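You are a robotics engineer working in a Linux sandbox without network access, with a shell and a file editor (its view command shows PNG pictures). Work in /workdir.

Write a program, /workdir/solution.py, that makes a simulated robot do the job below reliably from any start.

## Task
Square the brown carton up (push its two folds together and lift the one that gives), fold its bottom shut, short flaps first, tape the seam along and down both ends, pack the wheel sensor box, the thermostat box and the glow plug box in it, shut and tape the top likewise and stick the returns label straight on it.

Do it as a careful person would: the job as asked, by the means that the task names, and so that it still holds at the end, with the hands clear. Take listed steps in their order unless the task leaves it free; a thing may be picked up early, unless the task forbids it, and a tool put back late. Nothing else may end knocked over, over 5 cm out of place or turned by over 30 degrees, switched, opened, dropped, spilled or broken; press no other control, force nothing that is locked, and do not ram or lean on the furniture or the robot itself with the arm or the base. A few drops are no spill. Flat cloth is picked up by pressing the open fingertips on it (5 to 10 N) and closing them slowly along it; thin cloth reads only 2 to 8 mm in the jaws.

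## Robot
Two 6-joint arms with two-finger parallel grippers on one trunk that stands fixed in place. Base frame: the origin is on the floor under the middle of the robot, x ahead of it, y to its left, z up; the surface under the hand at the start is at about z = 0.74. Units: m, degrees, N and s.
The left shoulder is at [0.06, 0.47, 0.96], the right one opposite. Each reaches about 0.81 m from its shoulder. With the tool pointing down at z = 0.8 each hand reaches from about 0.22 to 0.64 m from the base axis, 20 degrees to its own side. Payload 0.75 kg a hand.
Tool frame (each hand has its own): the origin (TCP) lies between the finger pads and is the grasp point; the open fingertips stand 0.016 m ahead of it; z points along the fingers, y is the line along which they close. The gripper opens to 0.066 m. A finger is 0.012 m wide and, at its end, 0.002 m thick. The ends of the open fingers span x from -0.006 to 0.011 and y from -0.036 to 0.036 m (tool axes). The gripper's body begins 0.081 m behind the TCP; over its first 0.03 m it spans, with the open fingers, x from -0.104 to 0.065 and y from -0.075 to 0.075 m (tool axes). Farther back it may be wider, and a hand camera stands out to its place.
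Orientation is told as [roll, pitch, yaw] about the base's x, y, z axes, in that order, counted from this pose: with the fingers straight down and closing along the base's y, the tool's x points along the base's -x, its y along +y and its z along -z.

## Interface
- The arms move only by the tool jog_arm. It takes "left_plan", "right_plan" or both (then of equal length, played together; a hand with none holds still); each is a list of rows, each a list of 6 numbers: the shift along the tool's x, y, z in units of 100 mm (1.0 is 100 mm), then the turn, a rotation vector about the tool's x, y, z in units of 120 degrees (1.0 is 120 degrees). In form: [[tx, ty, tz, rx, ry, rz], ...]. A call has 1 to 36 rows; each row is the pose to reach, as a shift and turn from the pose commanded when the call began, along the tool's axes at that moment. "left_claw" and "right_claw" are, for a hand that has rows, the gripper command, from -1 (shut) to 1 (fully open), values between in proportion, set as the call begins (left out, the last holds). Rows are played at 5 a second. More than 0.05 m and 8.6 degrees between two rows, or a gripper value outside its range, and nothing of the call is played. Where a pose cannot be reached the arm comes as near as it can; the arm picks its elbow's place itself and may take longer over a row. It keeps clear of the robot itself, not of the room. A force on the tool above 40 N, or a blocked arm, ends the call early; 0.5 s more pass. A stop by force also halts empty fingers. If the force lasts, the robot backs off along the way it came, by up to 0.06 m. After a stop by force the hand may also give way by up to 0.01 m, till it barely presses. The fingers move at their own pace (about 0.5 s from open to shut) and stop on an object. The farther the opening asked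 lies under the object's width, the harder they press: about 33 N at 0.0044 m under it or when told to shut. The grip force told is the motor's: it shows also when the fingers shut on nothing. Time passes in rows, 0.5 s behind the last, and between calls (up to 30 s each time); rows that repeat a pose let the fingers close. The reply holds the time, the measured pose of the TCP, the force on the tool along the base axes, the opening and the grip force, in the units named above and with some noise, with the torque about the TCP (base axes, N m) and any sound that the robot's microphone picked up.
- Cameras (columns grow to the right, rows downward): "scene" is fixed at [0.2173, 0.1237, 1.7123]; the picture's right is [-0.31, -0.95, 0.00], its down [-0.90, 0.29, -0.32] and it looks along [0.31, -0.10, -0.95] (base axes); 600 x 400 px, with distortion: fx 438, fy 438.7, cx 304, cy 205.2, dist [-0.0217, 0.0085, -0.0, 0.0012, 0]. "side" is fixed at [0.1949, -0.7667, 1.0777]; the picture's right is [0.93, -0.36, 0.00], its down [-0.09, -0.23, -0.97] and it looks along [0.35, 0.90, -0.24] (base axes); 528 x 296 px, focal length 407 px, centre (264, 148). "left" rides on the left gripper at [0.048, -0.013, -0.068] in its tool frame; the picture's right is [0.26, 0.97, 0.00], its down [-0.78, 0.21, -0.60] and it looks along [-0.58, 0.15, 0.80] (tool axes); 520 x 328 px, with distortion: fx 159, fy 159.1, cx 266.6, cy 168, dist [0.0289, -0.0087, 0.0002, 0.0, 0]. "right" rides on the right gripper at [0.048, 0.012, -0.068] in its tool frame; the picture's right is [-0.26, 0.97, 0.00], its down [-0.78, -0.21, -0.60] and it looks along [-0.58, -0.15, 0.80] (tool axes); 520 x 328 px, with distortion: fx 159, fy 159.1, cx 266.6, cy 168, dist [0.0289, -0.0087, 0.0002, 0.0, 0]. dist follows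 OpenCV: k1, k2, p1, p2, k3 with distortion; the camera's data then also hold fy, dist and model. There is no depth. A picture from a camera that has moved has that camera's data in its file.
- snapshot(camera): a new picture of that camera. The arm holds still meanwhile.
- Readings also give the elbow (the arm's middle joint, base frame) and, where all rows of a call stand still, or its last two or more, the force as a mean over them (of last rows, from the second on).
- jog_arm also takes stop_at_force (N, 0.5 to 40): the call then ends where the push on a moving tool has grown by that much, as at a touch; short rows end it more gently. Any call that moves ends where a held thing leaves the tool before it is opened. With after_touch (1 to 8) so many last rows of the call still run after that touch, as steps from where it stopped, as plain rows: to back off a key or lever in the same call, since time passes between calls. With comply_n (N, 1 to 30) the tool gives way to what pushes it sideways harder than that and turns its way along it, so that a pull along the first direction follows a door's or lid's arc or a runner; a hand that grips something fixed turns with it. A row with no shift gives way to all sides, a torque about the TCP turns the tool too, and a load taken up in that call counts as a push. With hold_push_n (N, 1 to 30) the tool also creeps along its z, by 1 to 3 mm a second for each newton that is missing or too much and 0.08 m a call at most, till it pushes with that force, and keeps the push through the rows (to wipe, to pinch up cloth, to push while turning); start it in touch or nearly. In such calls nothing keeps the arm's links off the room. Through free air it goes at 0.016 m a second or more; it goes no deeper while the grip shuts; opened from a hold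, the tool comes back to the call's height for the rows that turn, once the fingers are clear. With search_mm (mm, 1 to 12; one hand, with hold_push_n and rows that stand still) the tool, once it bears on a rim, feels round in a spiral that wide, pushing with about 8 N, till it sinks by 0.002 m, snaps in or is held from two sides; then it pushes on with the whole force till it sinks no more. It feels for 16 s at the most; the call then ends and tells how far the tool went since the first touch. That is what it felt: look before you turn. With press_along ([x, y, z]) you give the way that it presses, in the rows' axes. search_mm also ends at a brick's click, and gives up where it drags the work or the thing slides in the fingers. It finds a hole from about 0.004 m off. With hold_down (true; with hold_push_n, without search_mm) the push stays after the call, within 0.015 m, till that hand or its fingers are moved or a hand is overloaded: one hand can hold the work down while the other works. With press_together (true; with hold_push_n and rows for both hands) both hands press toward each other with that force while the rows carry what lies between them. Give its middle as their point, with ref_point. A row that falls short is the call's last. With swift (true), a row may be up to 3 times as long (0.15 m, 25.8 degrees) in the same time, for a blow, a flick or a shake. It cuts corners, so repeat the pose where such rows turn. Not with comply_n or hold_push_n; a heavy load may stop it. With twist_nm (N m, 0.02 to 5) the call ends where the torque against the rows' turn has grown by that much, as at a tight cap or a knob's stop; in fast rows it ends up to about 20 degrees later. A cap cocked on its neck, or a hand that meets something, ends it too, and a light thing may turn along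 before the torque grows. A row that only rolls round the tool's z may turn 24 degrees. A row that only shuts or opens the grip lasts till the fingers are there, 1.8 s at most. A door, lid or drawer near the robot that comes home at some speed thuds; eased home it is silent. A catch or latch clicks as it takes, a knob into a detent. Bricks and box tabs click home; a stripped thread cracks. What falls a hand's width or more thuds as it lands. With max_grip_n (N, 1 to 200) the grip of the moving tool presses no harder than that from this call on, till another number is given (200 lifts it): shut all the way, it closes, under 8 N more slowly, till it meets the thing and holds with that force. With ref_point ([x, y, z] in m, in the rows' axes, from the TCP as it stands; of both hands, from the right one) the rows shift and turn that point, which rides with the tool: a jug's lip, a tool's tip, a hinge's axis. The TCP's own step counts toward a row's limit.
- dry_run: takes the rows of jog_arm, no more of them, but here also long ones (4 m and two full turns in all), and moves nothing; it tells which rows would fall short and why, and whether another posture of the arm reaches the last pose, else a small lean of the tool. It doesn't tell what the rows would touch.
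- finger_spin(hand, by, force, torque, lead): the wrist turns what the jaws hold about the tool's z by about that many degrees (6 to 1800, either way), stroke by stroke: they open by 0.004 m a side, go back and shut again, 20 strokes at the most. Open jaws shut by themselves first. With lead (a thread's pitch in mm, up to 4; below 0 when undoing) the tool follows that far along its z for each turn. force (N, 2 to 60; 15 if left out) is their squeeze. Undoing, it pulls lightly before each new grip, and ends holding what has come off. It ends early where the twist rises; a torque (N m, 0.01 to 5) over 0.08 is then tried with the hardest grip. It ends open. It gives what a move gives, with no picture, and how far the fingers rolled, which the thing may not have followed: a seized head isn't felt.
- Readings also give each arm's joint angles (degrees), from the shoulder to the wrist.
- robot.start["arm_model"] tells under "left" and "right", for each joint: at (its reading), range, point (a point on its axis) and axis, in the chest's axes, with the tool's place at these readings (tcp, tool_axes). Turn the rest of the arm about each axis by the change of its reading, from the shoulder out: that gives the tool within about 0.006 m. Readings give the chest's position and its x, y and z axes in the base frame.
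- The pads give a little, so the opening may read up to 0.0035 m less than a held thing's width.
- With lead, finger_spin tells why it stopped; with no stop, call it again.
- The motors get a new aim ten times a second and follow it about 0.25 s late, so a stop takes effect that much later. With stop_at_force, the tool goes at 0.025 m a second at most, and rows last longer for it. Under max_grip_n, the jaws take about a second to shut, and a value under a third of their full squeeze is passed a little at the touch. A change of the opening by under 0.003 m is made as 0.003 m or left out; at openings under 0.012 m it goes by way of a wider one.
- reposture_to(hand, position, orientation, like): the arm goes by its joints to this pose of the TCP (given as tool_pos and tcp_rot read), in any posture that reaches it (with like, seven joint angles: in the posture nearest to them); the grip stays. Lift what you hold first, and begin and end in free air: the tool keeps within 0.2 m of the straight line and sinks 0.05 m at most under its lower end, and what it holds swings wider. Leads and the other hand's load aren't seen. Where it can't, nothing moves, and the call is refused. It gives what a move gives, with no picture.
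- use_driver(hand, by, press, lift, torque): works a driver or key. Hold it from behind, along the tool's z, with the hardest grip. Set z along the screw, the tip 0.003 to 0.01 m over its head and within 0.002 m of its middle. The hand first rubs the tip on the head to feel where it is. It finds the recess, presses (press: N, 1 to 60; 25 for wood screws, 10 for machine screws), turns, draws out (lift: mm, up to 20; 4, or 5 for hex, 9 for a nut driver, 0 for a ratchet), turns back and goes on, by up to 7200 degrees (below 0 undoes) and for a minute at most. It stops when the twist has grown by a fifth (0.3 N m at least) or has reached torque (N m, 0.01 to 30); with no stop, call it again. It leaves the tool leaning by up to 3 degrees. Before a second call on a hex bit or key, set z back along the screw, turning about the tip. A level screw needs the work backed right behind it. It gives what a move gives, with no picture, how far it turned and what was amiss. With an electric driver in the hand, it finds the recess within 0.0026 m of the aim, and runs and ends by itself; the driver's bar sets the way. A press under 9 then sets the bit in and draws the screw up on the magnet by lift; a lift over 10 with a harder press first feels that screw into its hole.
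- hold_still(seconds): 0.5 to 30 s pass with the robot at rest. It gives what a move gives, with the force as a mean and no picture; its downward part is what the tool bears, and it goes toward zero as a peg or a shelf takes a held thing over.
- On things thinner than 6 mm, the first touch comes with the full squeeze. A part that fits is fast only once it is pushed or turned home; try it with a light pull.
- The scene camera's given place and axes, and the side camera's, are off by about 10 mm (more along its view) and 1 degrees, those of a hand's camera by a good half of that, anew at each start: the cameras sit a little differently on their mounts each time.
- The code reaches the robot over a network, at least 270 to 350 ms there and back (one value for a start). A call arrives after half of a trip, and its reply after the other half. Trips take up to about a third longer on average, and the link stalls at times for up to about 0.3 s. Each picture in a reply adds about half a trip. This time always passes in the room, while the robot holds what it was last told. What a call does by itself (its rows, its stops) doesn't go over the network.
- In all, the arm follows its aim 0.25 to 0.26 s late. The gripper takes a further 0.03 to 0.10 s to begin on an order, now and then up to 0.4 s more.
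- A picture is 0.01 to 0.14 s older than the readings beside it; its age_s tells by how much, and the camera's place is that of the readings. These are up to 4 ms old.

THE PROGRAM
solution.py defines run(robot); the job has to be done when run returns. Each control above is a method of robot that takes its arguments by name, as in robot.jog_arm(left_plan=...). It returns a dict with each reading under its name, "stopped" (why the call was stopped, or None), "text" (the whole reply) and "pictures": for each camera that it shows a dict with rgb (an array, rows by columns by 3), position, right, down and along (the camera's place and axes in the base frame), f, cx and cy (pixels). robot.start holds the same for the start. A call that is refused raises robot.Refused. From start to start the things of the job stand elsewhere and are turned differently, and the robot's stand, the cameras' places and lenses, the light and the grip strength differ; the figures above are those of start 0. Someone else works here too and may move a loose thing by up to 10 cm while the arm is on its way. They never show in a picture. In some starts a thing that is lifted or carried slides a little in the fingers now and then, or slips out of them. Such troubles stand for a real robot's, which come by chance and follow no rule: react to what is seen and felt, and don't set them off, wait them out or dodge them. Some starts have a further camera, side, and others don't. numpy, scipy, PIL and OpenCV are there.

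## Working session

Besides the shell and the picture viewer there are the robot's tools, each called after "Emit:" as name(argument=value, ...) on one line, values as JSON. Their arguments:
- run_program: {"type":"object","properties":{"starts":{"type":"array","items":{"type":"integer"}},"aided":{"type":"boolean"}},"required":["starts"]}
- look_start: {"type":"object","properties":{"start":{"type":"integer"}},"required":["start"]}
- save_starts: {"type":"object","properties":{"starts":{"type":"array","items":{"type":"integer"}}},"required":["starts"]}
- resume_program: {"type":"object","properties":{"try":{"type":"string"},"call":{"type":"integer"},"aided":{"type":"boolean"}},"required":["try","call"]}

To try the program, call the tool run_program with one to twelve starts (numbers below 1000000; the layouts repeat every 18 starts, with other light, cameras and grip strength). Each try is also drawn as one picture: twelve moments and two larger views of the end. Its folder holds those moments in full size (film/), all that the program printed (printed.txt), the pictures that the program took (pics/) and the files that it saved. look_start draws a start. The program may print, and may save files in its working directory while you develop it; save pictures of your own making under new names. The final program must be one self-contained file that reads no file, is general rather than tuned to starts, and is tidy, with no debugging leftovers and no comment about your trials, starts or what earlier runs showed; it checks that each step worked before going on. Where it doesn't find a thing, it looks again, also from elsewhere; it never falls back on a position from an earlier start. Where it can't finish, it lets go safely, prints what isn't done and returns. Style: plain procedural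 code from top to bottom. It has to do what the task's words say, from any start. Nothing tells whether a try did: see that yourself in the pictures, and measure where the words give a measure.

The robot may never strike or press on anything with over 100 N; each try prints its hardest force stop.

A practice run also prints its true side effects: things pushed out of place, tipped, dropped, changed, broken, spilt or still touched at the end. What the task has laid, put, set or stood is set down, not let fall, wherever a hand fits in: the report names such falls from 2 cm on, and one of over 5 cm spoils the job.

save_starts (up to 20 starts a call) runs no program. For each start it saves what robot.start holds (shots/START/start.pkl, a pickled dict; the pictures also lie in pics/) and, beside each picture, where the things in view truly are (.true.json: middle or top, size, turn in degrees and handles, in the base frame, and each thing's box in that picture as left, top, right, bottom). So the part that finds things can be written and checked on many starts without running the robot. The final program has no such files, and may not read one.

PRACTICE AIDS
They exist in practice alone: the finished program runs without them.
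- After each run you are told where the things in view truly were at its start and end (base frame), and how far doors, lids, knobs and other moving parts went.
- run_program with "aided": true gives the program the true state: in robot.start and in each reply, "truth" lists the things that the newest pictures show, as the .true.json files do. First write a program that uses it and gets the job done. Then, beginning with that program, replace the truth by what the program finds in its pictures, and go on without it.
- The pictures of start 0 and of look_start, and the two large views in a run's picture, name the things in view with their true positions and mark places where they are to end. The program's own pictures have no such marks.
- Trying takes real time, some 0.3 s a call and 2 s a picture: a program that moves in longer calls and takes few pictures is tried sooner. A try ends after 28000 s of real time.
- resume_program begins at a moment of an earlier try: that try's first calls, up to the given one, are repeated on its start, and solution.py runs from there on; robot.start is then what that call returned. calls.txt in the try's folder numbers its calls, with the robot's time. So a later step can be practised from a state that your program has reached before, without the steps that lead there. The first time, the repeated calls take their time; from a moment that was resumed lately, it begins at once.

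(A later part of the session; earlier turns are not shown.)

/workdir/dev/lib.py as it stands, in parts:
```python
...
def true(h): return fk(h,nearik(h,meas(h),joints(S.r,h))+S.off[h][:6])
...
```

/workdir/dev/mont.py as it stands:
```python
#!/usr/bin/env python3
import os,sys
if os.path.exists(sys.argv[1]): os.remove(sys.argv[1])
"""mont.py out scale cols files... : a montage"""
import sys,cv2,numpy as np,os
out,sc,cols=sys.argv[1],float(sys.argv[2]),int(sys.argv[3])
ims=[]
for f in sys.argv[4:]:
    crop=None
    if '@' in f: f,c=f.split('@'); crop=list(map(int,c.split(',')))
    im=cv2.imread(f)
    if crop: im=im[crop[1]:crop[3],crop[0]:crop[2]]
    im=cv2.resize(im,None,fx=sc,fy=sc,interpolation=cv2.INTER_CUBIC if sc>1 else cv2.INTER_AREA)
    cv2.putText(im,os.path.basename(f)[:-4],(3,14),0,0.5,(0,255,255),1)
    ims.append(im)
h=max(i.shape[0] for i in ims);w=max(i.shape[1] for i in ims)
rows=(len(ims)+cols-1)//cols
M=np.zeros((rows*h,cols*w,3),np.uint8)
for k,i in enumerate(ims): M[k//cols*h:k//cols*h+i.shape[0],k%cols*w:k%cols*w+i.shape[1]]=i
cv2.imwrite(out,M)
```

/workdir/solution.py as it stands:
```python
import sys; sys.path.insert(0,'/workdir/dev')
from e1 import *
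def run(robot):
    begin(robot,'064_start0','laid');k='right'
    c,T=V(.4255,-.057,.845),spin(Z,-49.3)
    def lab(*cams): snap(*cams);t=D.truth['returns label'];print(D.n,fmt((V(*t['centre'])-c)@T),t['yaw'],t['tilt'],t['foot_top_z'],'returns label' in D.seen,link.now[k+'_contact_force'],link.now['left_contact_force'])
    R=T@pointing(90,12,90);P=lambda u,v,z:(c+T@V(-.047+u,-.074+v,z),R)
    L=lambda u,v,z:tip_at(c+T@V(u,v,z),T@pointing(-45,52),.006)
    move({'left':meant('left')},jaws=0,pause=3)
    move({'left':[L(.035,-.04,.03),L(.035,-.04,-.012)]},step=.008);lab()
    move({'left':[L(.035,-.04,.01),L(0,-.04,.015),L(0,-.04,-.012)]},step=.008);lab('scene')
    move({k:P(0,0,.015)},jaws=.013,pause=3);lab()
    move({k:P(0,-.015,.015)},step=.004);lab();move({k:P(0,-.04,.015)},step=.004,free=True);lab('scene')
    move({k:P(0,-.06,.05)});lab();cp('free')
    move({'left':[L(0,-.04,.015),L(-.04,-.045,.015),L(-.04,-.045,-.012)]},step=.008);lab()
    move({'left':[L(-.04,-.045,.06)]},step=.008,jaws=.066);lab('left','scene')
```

View /workdir/v/a.png

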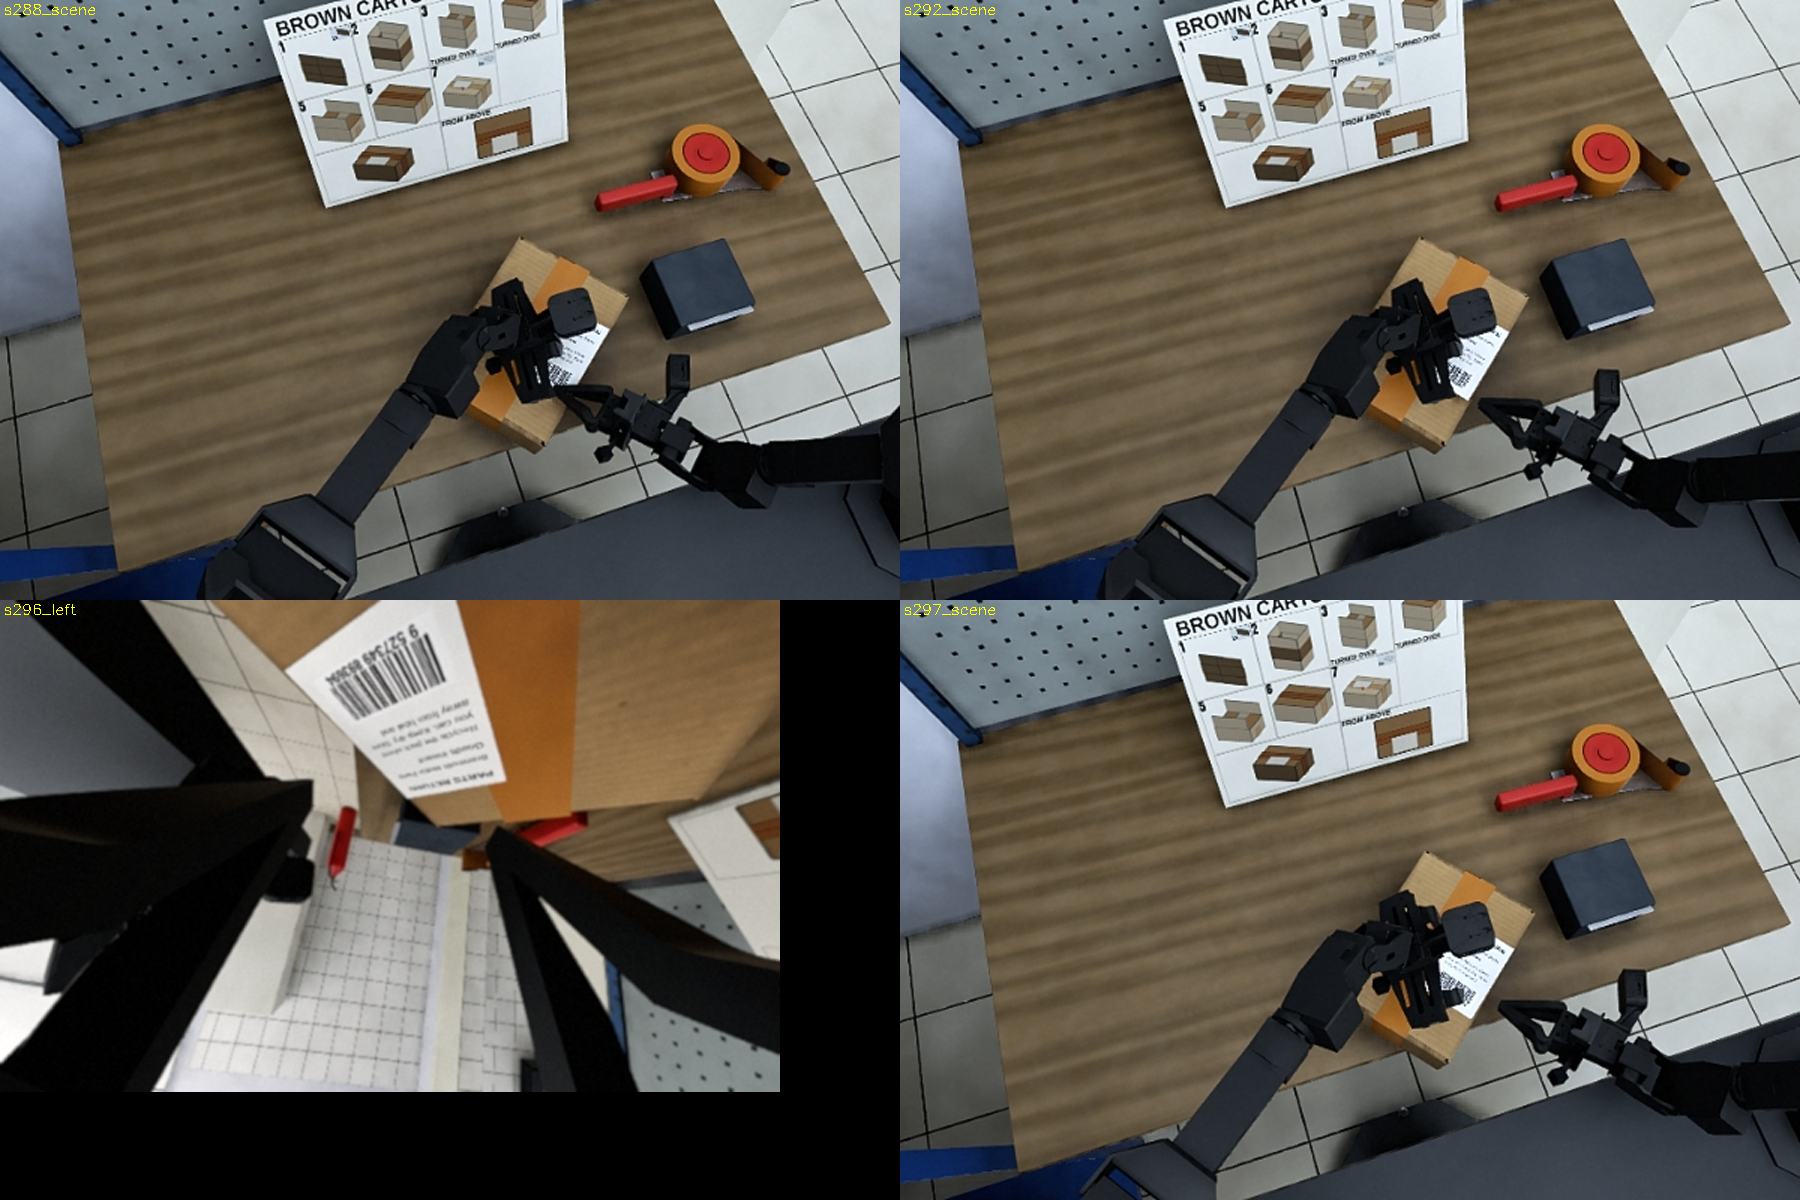

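```bash
cd /workdir && cp solution.py dev/e_label2.py
python3 dev/mont.py v/a.png 0.8 4 $(for i in 1 2 3 4 5 6 7 8 9 10 11 12 13 14 15 16; do echo shots/$i/pics/000_scene.png; done); cat dev/camfit.py dev/joff.py dev/e_flip.py dev/e_pack.py
```

```text
import sys; sys.path.insert(0,'/workdir/dev')
from lib import *
from scipy.optimize import least_squares
from scipy.ndimage import map_coordinates
def moved(pic,x):
    R=Rot.from_rotvec(x[3:]).as_matrix();q=dict(pic)
    q['position']=pic['position']+x[:3]
    for k in('right','down','along'): q[k]=R@pic[k]
    return q
def poly(P): P=np.array(P,float); return [(P[i],P[(i+1)%len(P)]) for i in range(len(P))]
def boxsil(t,cam):
    R=rot(Z,t['yaw']);c=V(*t['centre']);s=V(*t['size'])/2;l=R.T@(cam-c);out=[]
    for k in range(3):
        i,j=(k+1)%3,(k+2)%3
        for a in(1,-1):
            for b in(1,-1):
                if (a*l[i]>s[i])!=(b*l[j]>s[j]):
                    p=np.zeros(3);p[i]=a*s[i];p[j]=b*s[j];d=np.eye(3)[k]*s[k]
                    out.append((c+R@(p-d),c+R@(p+d)))
    return out
def model(T,cam):
    E=[]
    E+=[(V(.344,-.222,.753),V(.344,.012,.753)),(V(.616,-.222,.753),V(.616,.012,.753)),(V(.344,-.222,.753),V(.43,-.222,.753)),(V(.53,-.222,.753),V(.616,-.222,.753)),(V(.43,-.225,.753),V(.53,-.225,.753))]
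    E+=[(V(.344,.1,.743),V(.344,.182,.743)),(V(.612,.018,.753),V(.612,.182,.747)),(V(.344,.182,.747),V(.43,.182,.747)),(V(.53,.182,.747),V(.616,.182,.747)),(V(.43,.185,.747),V(.53,.185,.747))]
    for n in('wheel sensor box','thermostat box','glow plug box'): E+=boxsil(T[n],cam)
    E+=poly([(.348,-.368,.815),(.348,-.292,.815),(.462,-.292,.815),(.462,-.368,.815)])
    E+=[(V(.7525,-.25,.741),V(.7525,.17,.741))]
    return E
def samples(E,ds=.008):
    P=[];D=[]
    for a,b in E:
        n=max(2,int(np.linalg.norm(b-a)/ds))
        for t in (np.arange(n)+.5)/n: P.append(a+(b-a)*t);D.append(unit(b-a))
    return np.array(P),np.array(D)
def fit(pic,E,mask=None,x0=None,Ws=(14,10,6,4,3,3)):
    lab=cv2.GaussianBlur(cv2.cvtColor(pic['rgb'],cv2.COLOR_RGB2LAB).astype(np.float32),(0,0),.8)
    P,D=samples(E);x=np.zeros(6) if x0 is None else x0;H,W=lab.shape[:2]
    for w in Ws:
        c=moved(pic,x);uv=project(c,P);t=project(c,P+D*.001)-uv;n=t[:,::-1]*[1,-1];n/=np.linalg.norm(n,axis=1)[:,None]
        ok=((P-c['position'])@c['along']>.03)&(uv[:,0]>3)&(uv[:,0]<W-4)&(uv[:,1]>3)&(uv[:,1]<H-4)
        s=np.arange(-w,w+.1,.5);pts=uv[:,None]+n[:,None]*s[None,:,None]
        prof=np.stack([map_coordinates(lab[...,k],[pts[...,1],pts[...,0]],order=1,mode='nearest') for k in range(3)],-1)
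        g=np.linalg.norm(np.gradient(prof,axis=1)*[1,2,2],axis=2)
        if mask is not None:
            m=map_coordinates(mask.astype(np.uint8),[pts[...,1],pts[...,0]],order=0,mode='nearest')>0
            ok&=~m[:,len(s)//2];g[m]=0
        k=g.argmax(1);ok&=g.max(1)>2
        tgt=uv+n*s[k][:,None]
        f=lambda x:np.r_[((project(moved(pic,x),P[ok])-tgt[ok])*n[ok]).sum(1),x[:3]/.02,x[3:]/.1]
        r=least_squares(f,x,loss='cauchy',f_scale=max(.7,w/5),x_scale=.01);x=r.x
    cov=np.linalg.inv(r.jac.T@r.jac)
    return x,np.mean(np.abs(r.fun[:-6])<1),np.sqrt(np.diag(cov))
def draw(pic,E,im=None,col=(0,255,0),sc=1):
    if im is None: im=cv2.resize(pic['rgb'][:,:,::-1],None,fx=sc,fy=sc,interpolation=cv2.INTER_CUBIC)
    P,_=samples(E,.004);P=P[(P-pic['position'])@pic['along']>.03]
    for u,v in (project(pic,P)+.5)*sc-.5:
        if 0<=u<im.shape[1]-1 and 0<=v<im.shape[0]-1: im[int(round(v)),int(round(u))]=col
    return im
if __name__=='__main__':
    import glob
    for run in sys.argv[1:]:
        T={}
        for f in glob.glob(f'runs/{run}/s*.pkl'):
            for t in pickle.load(open(f,'rb'))['truth']: T[t['name']]=t
        d=pickle.load(open(glob.glob(f'runs/{run}/s*scene.pkl')[0],'rb'))
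        x,g,sd=fit(d['pic'],model(T,d['pic']['position']));print(run,'scene',(x[:3]*1000).round(1),np.degrees(x[3:]).round(2),round(g,2))
        out={};ims=[]
        for h in SIDE:
            ds=[pickle.load(open(f,'rb')) for f in sorted(glob.glob(f'runs/{run}/s*_{h}.pkl'))]
            mask=cv2.dilate((np.percentile([d['pic']['rgb'].max(2) for d in ds],85,axis=0)<60).astype(np.uint8),np.ones((9,9)))>0
            out[h]=[]
            for d in ds:
                pic=d['pic'];E=model(T,pic['position'])
                R=ori(d['r'][h+'_tcp_rot'])
                x,g,sd=max((fit(pic,E,mask,np.r_[0,0,0,R[:,2]*a]) for a in(0,.06,-.06)),key=lambda t:t[1])
                out[h].append((d['r'],{k:v for k,v in pic.items() if k!='rgb'},x,g,sd))
                ims.append(draw(moved(pic,x),E,draw(pic,E,col=(0,0,255))))
        pickle.dump(out,open(f'runs/{run}/camfit.pk','wb'))
        cv2.imwrite('v/a.png',np.vstack([np.hstack(ims[i:i+3]) for i in (0,3,16,19)]))
import sys; sys.path.insert(0,'/workdir/dev')
from camfit import *
for run in sys.argv[1:]:
    D=pickle.load(open(f'runs/{run}/camfit.pk','rb'))
    for h in SIDE:
        def res(z):
            o=[]
            for r,pic,x,g,sd in D[h]:
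                q=joints(r,h);p0,R0=fk(h,q);p,R=fk(h,q+z[:6])
                c=p+R@(R0.T@(pic['position']-p0)+z[6:9]/1000);A=R@Rot.from_rotvec(np.radians(z[9:])).as_matrix()@R0.T
                o+=[(c-pic['position']-x[:3])/(sd[:3]+.0007),(Rot.from_matrix(A).as_rotvec()-x[3:])/(sd[3:]+.002)]
            return np.r_[np.concatenate(o),z[:6]/3,z[6:9]/6,z[9:]/.6]
        r=least_squares(res,np.zeros(12),loss='cauchy')
        print(run,h,list(r.x.round(2)),np.sqrt(np.diag(np.linalg.inv(r.jac.T@r.jac))).round(2))
import sys; sys.path.insert(0,'/workdir/dev')
from e1 import *
def squeeze(c,A,into):
    return {k:touch(c+A@V(-.042,s*(.1235-into),.012),A@pointing(-90*s,max(0,100*A[2,2]-90)*(s<0),RL*s),-s*A[:,1]) for k,s in SIDE.items()}
RL=0
def pin(c,A,deep=.012,dip=24):
    return {k:(c+A@V(-.1315+deep,s*.121,0),A@pointing(0,dip)) for k,s in SIDE.items()}
def run(robot):
    begin(robot,'039_start0','gundown')
    c,T=upright();A=T@spin(Z,90);h0=heading(A[:,0])
    obstacles['carton']=(c-Z*.04,T,V(.125,.09,.095))
    to=V(.48,0.03,0);I=.005
    def at(t,up=.015):
        s=min(1,t/50);return (c+(to-c)*s)*V(1,1,0)+Z*(.74+.0885*sin(t)+.136*cos(t)+up),spin(Z,h0*(1-s))@spin(Y,t)
    W=[squeeze(c,A,-.015),squeeze(c,A,I)]+[squeeze(*at(t),I) for t in range(0,91,10)]+[squeeze(*at(90,0),I),squeeze(*at(90,0),-.02)]
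    print([W[-1][k][1][2,0] for k in SIDE])
    for k in SIDE: begin_way(k,two(W)[k],.045)
    move(two(W[:2]),step=.005);st(*SIDE)
    move(two(W[2:-2]),step=.012);snap('side');st(*SIDE)
    move(two(W[-2:]),step=.006,free=True);snap('scene');st(*SIDE)
    cp('lying')
    c,A=(at(90,0)[0],np.eye(3)) if D.mock else truebox();A=spin(Z,wrap(heading(A[:,0]),180));print(c,heading(A[:,0]))
    obstacles['carton']=(c-X*.04,A,V(.097,.125,.09))
    def at(t,up=.012): return V(np.interp(t,(15,90),(c[0],.42)),np.interp(t,(0,60),(c[1],0)),.74+.0885*cos(t)+.0525*sin(t)+up),spin(Y,t)
    W=[pin(c,A,-.03),pin(c,A)]+[pin(*at(t)) for t in range(0,91,15)]
    for k in SIDE: begin_way(k,two(W)[k],.04)
    move(two(W[:2]),step=.01)
    move(two(W[1:2]),jaws=0,pause=6,max_grip_n=15);st(*SIDE)
    move(two(W[2:6]),step=.015);snap('side');st(*SIDE)
    move(two(W[6:]),step=.015);snap('side');st(*SIDE)
    move(two([pin(*at(90,-.001))]),step=.005)
    move(two([pin(*at(90,-.001))]),jaws=.03,pause=3)
    move(two([pin(*at(90,0),-.04,-20)]),step=.01,free=True);snap('scene');st()
    cp('flipped')
import sys; sys.path.insert(0,'/workdir/dev')
from e1 import *
def run(robot):
    begin(robot,'049_start0','flipped');k='left';del obstacles['boxes']
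    c,A=carry0(*now_up((.423,.002,.792),0),(.435,-.05),37);rest('right');cp('topack')
    move({k:meant(k,Z*.03)},free=True)
    def where():
        snap('left');st()
        for n in('wheel sensor box','glow plug box','thermostat box'): t=D.truth[n];print('  ',n[:5],fmt(V(*t['centre'])-c),t['yaw'],t['tilt'],n in D.seen)
    pack0('wheel sensor box',c,A,-.028,0,20,17)
    n='glow plug box'
    for i in range(2):
        b=V(*D.truth[n]['centre']);az=heading(b-shoulder(k));R=pointing(az,60);d=-spin(Z,az)[:,0]*.07
        w=[touch(b+Z*(.014+z)+d*s,R,-Z) for z,s in((.05,0),(-.012,0),(-.012,1),(.04,1))]
        begin_way(k,w,.02);snap('left');print(D.truth[n]['centre'])
    move({k:w},step=.008,free=True);snap('left');t=D.truth[n];print('dragged',t['centre'],t['yaw'],b+d)
    if D.mock: t['centre']=b+d
    pack0(n,c,A,.028,0,20,-17)
    cp('two')
    P=lambda z:tip_at(c*V(1,1,0)+A@V(0,.04*(z>.9),z),A@pointing(-90,70))
    move({k:P(.97)},jaws=0);move({k:[P(.88),P(.765)]},step=.012);st(k)
    move({k:P(.765)},jaws=.058,pause=4);st(k);move({k:[P(.88),P(.97)]},jaws=.045,free=True);where()
    pack0('thermostat box',c,A,.003,0,20,0,.006);where()
    c,A=now_up(c,37);cp('work')
    T=A@spin(Z,-90)
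    short0(c,T,160)
    move({k:meant(k,T@V(-s*.05,0,.07)) for k,s in SIDE.items()},free=True);where();cp('short')
```

View /workdir/v/a.png

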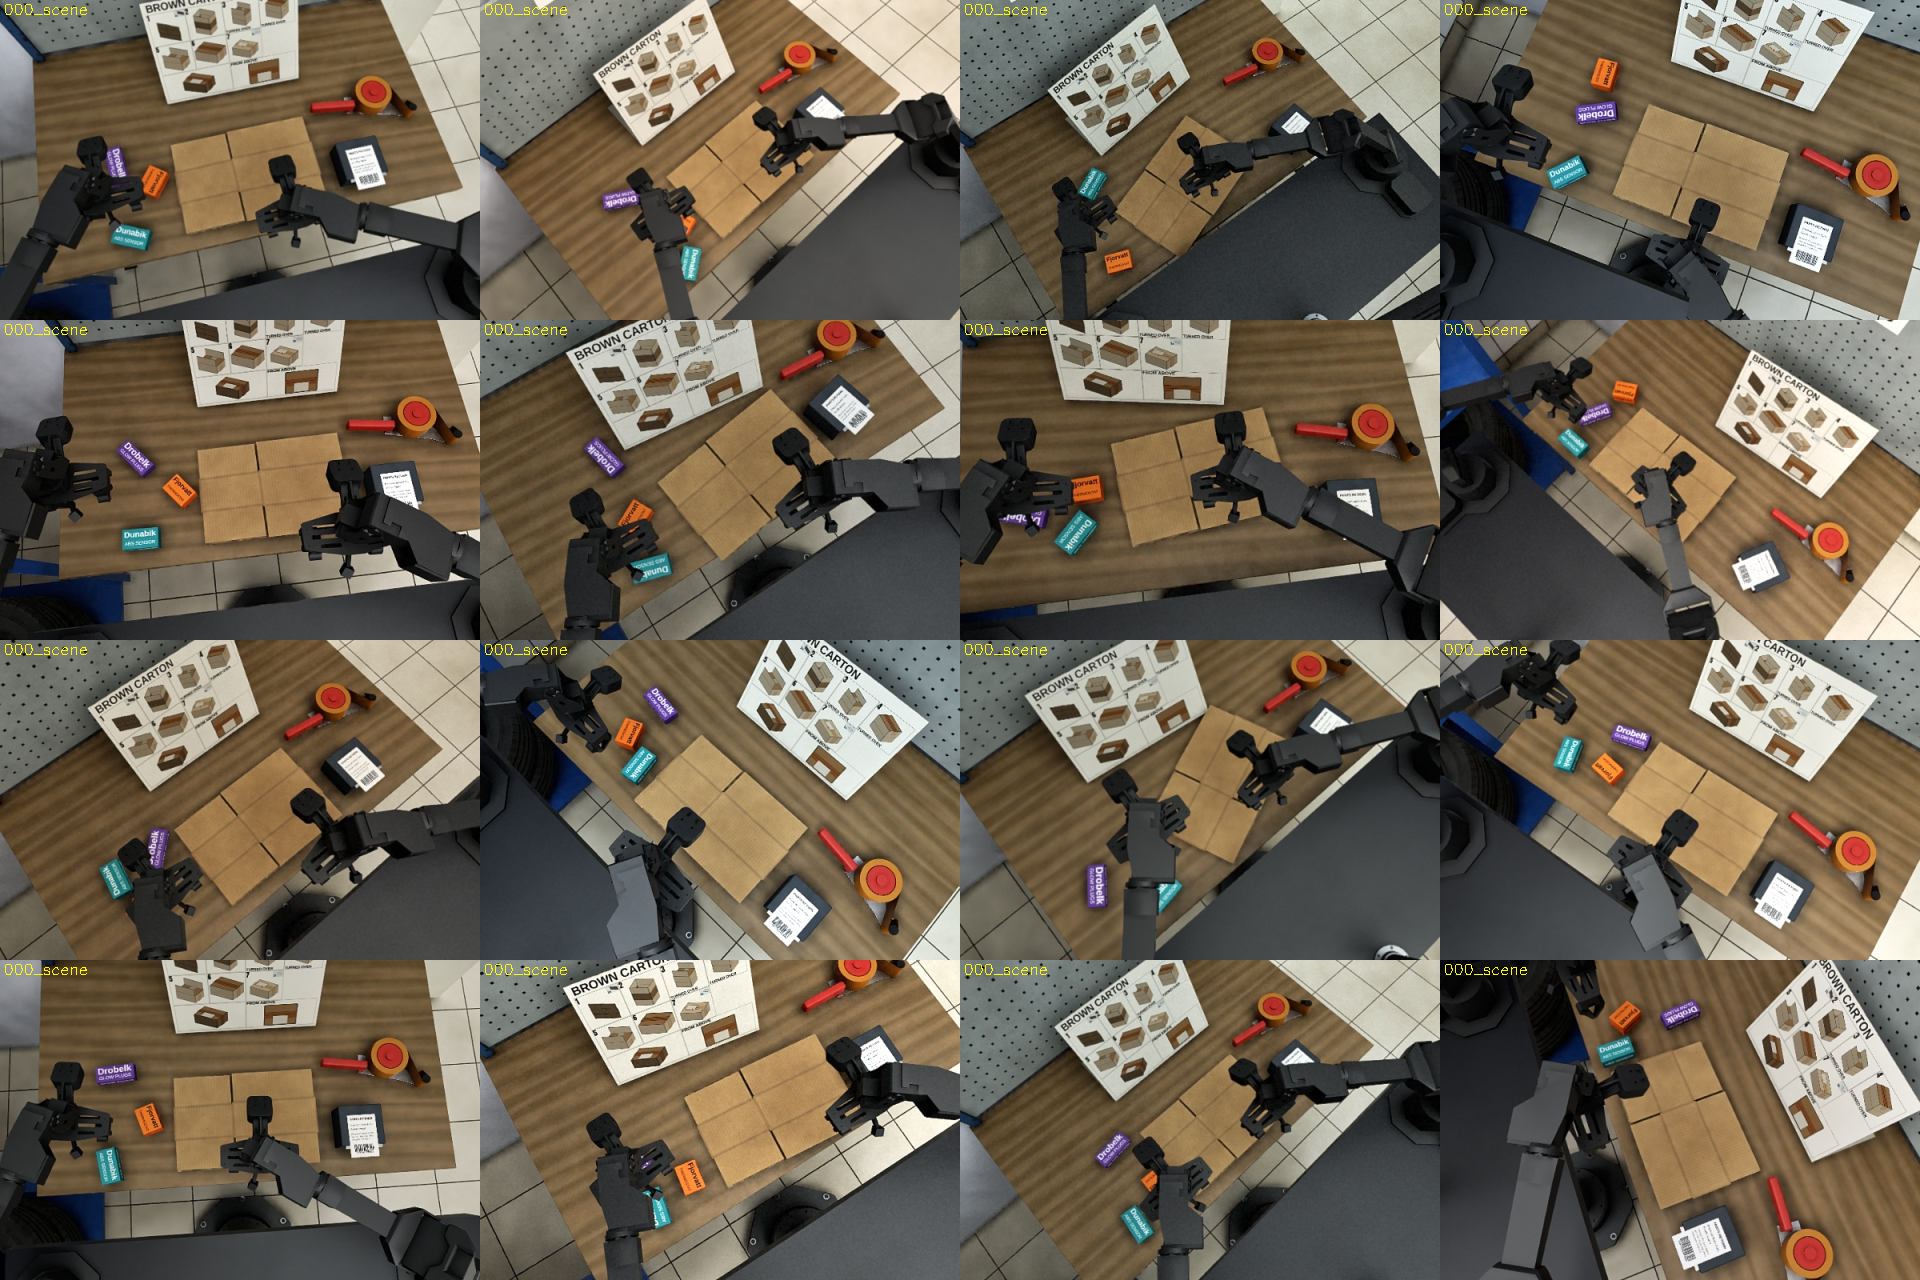

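```bash
cd /workdir && python3 - <<'E'
import json,glob,pickle
for i in range(18):
    T={}
    for f in glob.glob(f'shots/{i}/pics/*.true.json'):
        d=json.load(open(f))
        for t in (d if isinstance(d,list) else d.get('things',d.get('truth'))): T[t['name']]=t
    s=pickle.load(open(f'shots/{i}/start.pkl','rb'))
    o=f'{i:2d} '
    for n in('brown carton','label feeder','returns label','red tape gun','carton leaflet','wheel sensor box','thermostat box','glow plug box'):
        t=T.get(n)
        o+=(f"{t['centre'][0]*1000:.0f},{t['centre'][1]*1000:.0f},{t['yaw']:.0f}" if t else '?').ljust(14)
    print(o,T['label feeder']['foot_top_z'],T['carton leaflet']['size'],'side' in s['pictures'],len(T))
print(sorted(T));print(s['pictures']['left'].keys(),s['pictures']['scene'].keys())
E
ls runs/008_start1 | head -50; cat runs/008_start1/solution.py
```

```text
calls.txt
camfit.pk
film
film.png
log.pkl
pics
printed.txt
s002_scene.pkl
s002_scene.png
s004_left.pkl
s004_left.png
s006_left.pkl
s006_left.png
s008_left.pkl
s008_left.png
s010_left.pkl
s010_left.png
s012_left.pkl
s012_left.png
s014_left.pkl
s014_left.png
s016_left.pkl
s016_left.png
s018_left.pkl
s018_left.png
s020_left.pkl
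s020_left.png
s022_left.pkl
s022_left.png
s024_left.pkl
s024_left.png
s026_left.pkl
s026_left.png
s028_left.pkl
s028_left.png
s030_left.pkl
s030_left.png
s032_left.pkl
s032_left.png
s034_left.pkl
s034_left.png
s037_right.pkl
s037_right.png
s039_right.pkl
s039_right.png
s041_right.pkl
s041_right.png
s043_right.pkl
s043_right.png
s045_right.pkl
import sys; sys.path.insert(0,'/workdir/dev')
from lib import *
def run(robot):
    init(robot)
    rng=np.random.default_rng(0)
    move(left=(V(.25,.5,1.0),aim(0,90)),right=(V(.25,-.55,1.0),aim(0,90)),quiet=True)
    snap('scene')
    for h in SIDE:
        s=SIDE[h];k=0
        while k<16:
            p=V(rng.uniform(.3,.55),s*rng.uniform(-.05,.3),rng.uniform(.9,1.05))
            R=aim(-s*rng.uniform(0,80),rng.uniform(40,95),rng.uniform(-110,110))
            q=ik(h,p,R)
            if margin(q)<15 or q[2]<30 or q[4]<20: continue
            k+=1
            goto(h,p,R,quiet=True)
            snap(h)
        goto(h,V(.25,.5*s,1.0),aim(0,90),quiet=True)
    done()Traceback (most recent call last):
  File "<stdin>", line 12, in <module>
KeyError: 'label feeder'
```

```bash
cd /workdir && python3 - <<'E'
import json,glob,pickle
for i in range(18):
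    T={}
    for f in glob.glob(f'shots/{i}/pics/*.true.json'):
        d=json.load(open(f))
        for t in (d if isinstance(d,list) else d.get('things',d.get('truth'))): T[t['name']]=t
    s=pickle.load(open(f'shots/{i}/start.pkl','rb'))
    o=f'{i:2d} '
    for n in('brown carton','returns label','red tape gun','wheel sensor box','thermostat box','glow plug box'):
        t=T.get(n)
        o+=(f"{t['centre'][0]*1000:.0f},{t['centre'][1]*1000:.0f},{t['yaw']:.0f}" if t else '?').ljust(15)
    print(o,T['brown carton']['centre'][2],'side' in s['pictures'],len(T))
print(sorted(T));print(s['pictures']['left'].keys(),s['pictures']['scene'].keys())
d=pickle.load(open('runs/008_start0/s002_scene.pkl','rb'))
for t in d['truth']: print({k:v for k,v in t.items() if k not in('moves','shut_open')})
E
python3 dev/mont.py v/a.png 1 3 runs/008_start1/s00[468]_left.png runs/008_start1/s0{37,39,41}_right.png  runs/008_start4/s0{10,12,14}_left.png
```

```text
 0 480,65,-90     405,-330,-90   ?              374,247,-176   511,342,-53    623,282,59      0.742 True 16Traceback (most recent call last):
  File "<stdin>", line 12, in <module>
KeyError: 'brown carton'
```

View /workdir/v/a.png

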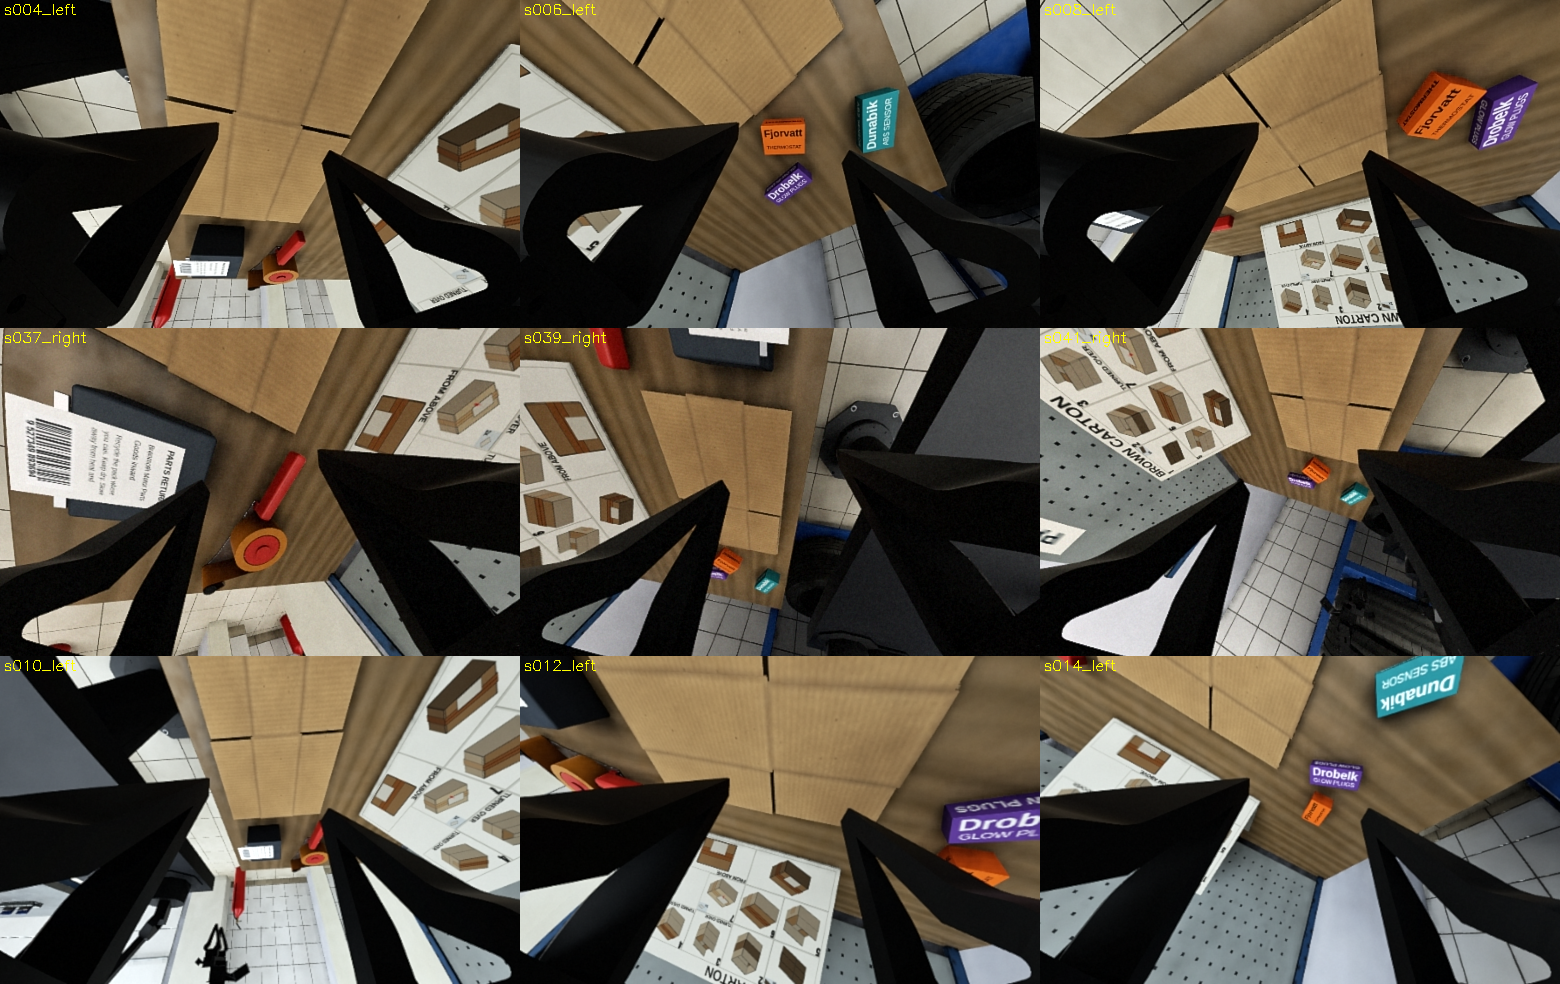

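```bash
cd /workdir && python3 - <<'E'
import json,glob,pickle
for i in range(18):
    T={}
    for f in glob.glob(f'shots/{i}/pics/*.true.json'):
        d=json.load(open(f))
        for t in (d if isinstance(d,list) else d.get('things',d.get('truth'))): T[t['name']]=t
    s=pickle.load(open(f'shots/{i}/start.pkl','rb'))
    o=f'{i:2d} '
    for n in('brown carton left wall','returns label','wheel sensor box','thermostat box','glow plug box'):
        t=T.get(n)
        o+=(f"{t['centre'][0]*1000:.0f},{t['centre'][1]*1000:.0f},{t.get('yaw',t['centre'][2]*1000):.0f}" if t else '?').ljust(15)
    print(o,'side' in s['pictures'])
print(s['pictures']['left'].keys(),s['pictures']['scene'].keys())
d=pickle.load(open('runs/025_start0/cp_square.pkl','rb'))
for t in d['truth'].values():
    if 'box' not in t['name']: print([v for k,v in t.items() if k not in('moves','shut_open')])
E
python3 dev/mont.py v/a.png 3 2 runs/008_start1/s002_scene.png@190,60,560,310 runs/008_start4/s002_scene.png@200,110,600,360 runs/008_start1/s037_right.png@0,20,340,280 runs/008_start4/s012_left.png@60,0,460,260
```

```text
 0 480,100,749    405,-330,-90   374,247,-176   511,342,-53    623,282,59      True
 1 480,100,749    405,-330,-90   369,326,-115   508,246,143    580,343,-174    True
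 2 480,100,749    405,-330,-90   355,306,128    467,246,22     650,334,60      True
 3 331,156,749    278,-364,-80   540,288,-61    281,350,-110   497,391,172     True
 4 480,100,749    405,-330,-90   359,312,-43    645,322,-175   538,305,118     True
 5 480,100,749    405,-330,-90   377,348,-92    494,237,-141   607,357,-140    True
 6 427,68,749     430,-346,-77   364,289,73     494,259,-63    680,249,13      True
 7 450,97,749     310,-367,-94   353,289,137    455,260,-87    413,416,74      True
 8 472,207,749    416,-338,-116  354,370,-91    605,369,118    477,395,152     True
 9 480,100,749    405,-330,-90   595,383,-8     481,369,-150   596,251,-46     True
10 480,100,749    405,-330,-90   423,237,-172   470,325,-157   597,332,-98     True
11 369,90,749     309,-347,-80   275,307,-81    401,259,-73    406,430,145     True
12 480,100,749    405,-330,-90   428,380,-163   455,254,81     575,259,-76     True
13 480,100,749    405,-330,-90   371,366,-170   494,252,-161   635,346,-85     True
14 475,84,749     415,-321,-92   401,359,-11    420,247,171    532,361,-124    True
15 480,100,749    405,-330,-90   404,362,173    462,237,87     627,277,-83     True
16 480,100,749    405,-330,-90   377,229,0      437,324,-152   590,281,-174    True
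17 480,100,749    405,-330,-90   370,302,10     470,275,-96    594,353,111     True
dict_keys(['position', 'right', 'down', 'along', 'f', 'cx', 'cy', 'fy', 'dist', 'model', 'age_s', 'rgb']) dict_keys(['position', 'right', 'down', 'along', 'f', 'cx', 'cy', 'fy', 'dist', 'model', 'age_s', 'rgb'])
['brown carton', [0.491, 0.089, 0.742], [0.24, 0.101, 0.004], -89.0, 0, [0.74, 0.744]]
['brown carton inside', [0.447, 0.088, 0.829], [0.228, 0.158], -89.0]
['returns label', [0.405, -0.33, 0.815], [0.076, 0.114, 0.0], -90.0, 0, [0.814, 0.816]]
['brown carton back bottom flap', [0.397, 0.087, 0.916], [[0.363, 0.047, 0.916]], [0.01, -1.0, 0.0], [0.441, 0.087, 0.915], -0.4]
['brown carton right bottom flap', [0.403, -0.033, 0.829], [[0.368, -0.033, 0.801]], [0.0, 0.01, -1.0], [0.446, -0.034, 0.828], 1.5]
['brown carton front bottom flap', [0.397, 0.088, 0.742], [[0.362, 0.126, 0.742]], [-0.01, 1.0, 0.0], [0.441, 0.088, 0.742], -0.0]
['brown carton back wall', [0.491, 0.088, 0.915], [-1.0, -0.01, 0.0], [0.493, -0.032, 0.914], 90.3]
['brown carton left bottom flap', [0.4, 0.208, 0.829], [[0.365, 0.207, 0.856]], [0.0, -0.01, 1.0], [0.443, 0.21, 0.829], 1.3]
['brown carton left wall', [0.49, 0.21, 0.829], [-1.0, -0.01, 0.0], [0.49, 0.208, 0.914], 89.7]
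['brown carton back top flap', [0.585, 0.089, 0.916], [[0.62, 0.09, 0.917]], [-0.01, 1.0, 0.0], [0.542, 0.089, 0.915], -1.3]
['brown carton right top flap', [0.583, -0.032, 0.828], [[0.618, -0.032, 0.828]], [0.0, -0.01, 1.0], [0.54, -0.033, 0.828], 0.0]
['brown carton front top flap', [0.585, 0.09, 0.742], [[0.62, 0.091, 0.742]], [0.01, -1.0, 0.0], [0.542, 0.09, 0.742], 0.5]
['brown carton left top flap', [0.579, 0.268, 0.808], [[0.613, 0.266, 0.809]], [0.01, -0.69, -0.73], [0.535, 0.269, 0.805], 4.2]
['label feeder', [0.431, -0.33, 0.777], [0.12, 0.118, 0.075], -90.0, 0, [0.74, 0.815]]
['red tape gun', [0.626, -0.404, 0.769], [0.307, 0.125, 0.058], -98.0, 0, [0.74, 0.798], [[0.621, -0.309, 0.769]]]
['brown carton right wall', [0.493, -0.033, 0.829], [-1.0, -0.01, 0.0], [0.493, -0.031, 0.744], 89.7]
```

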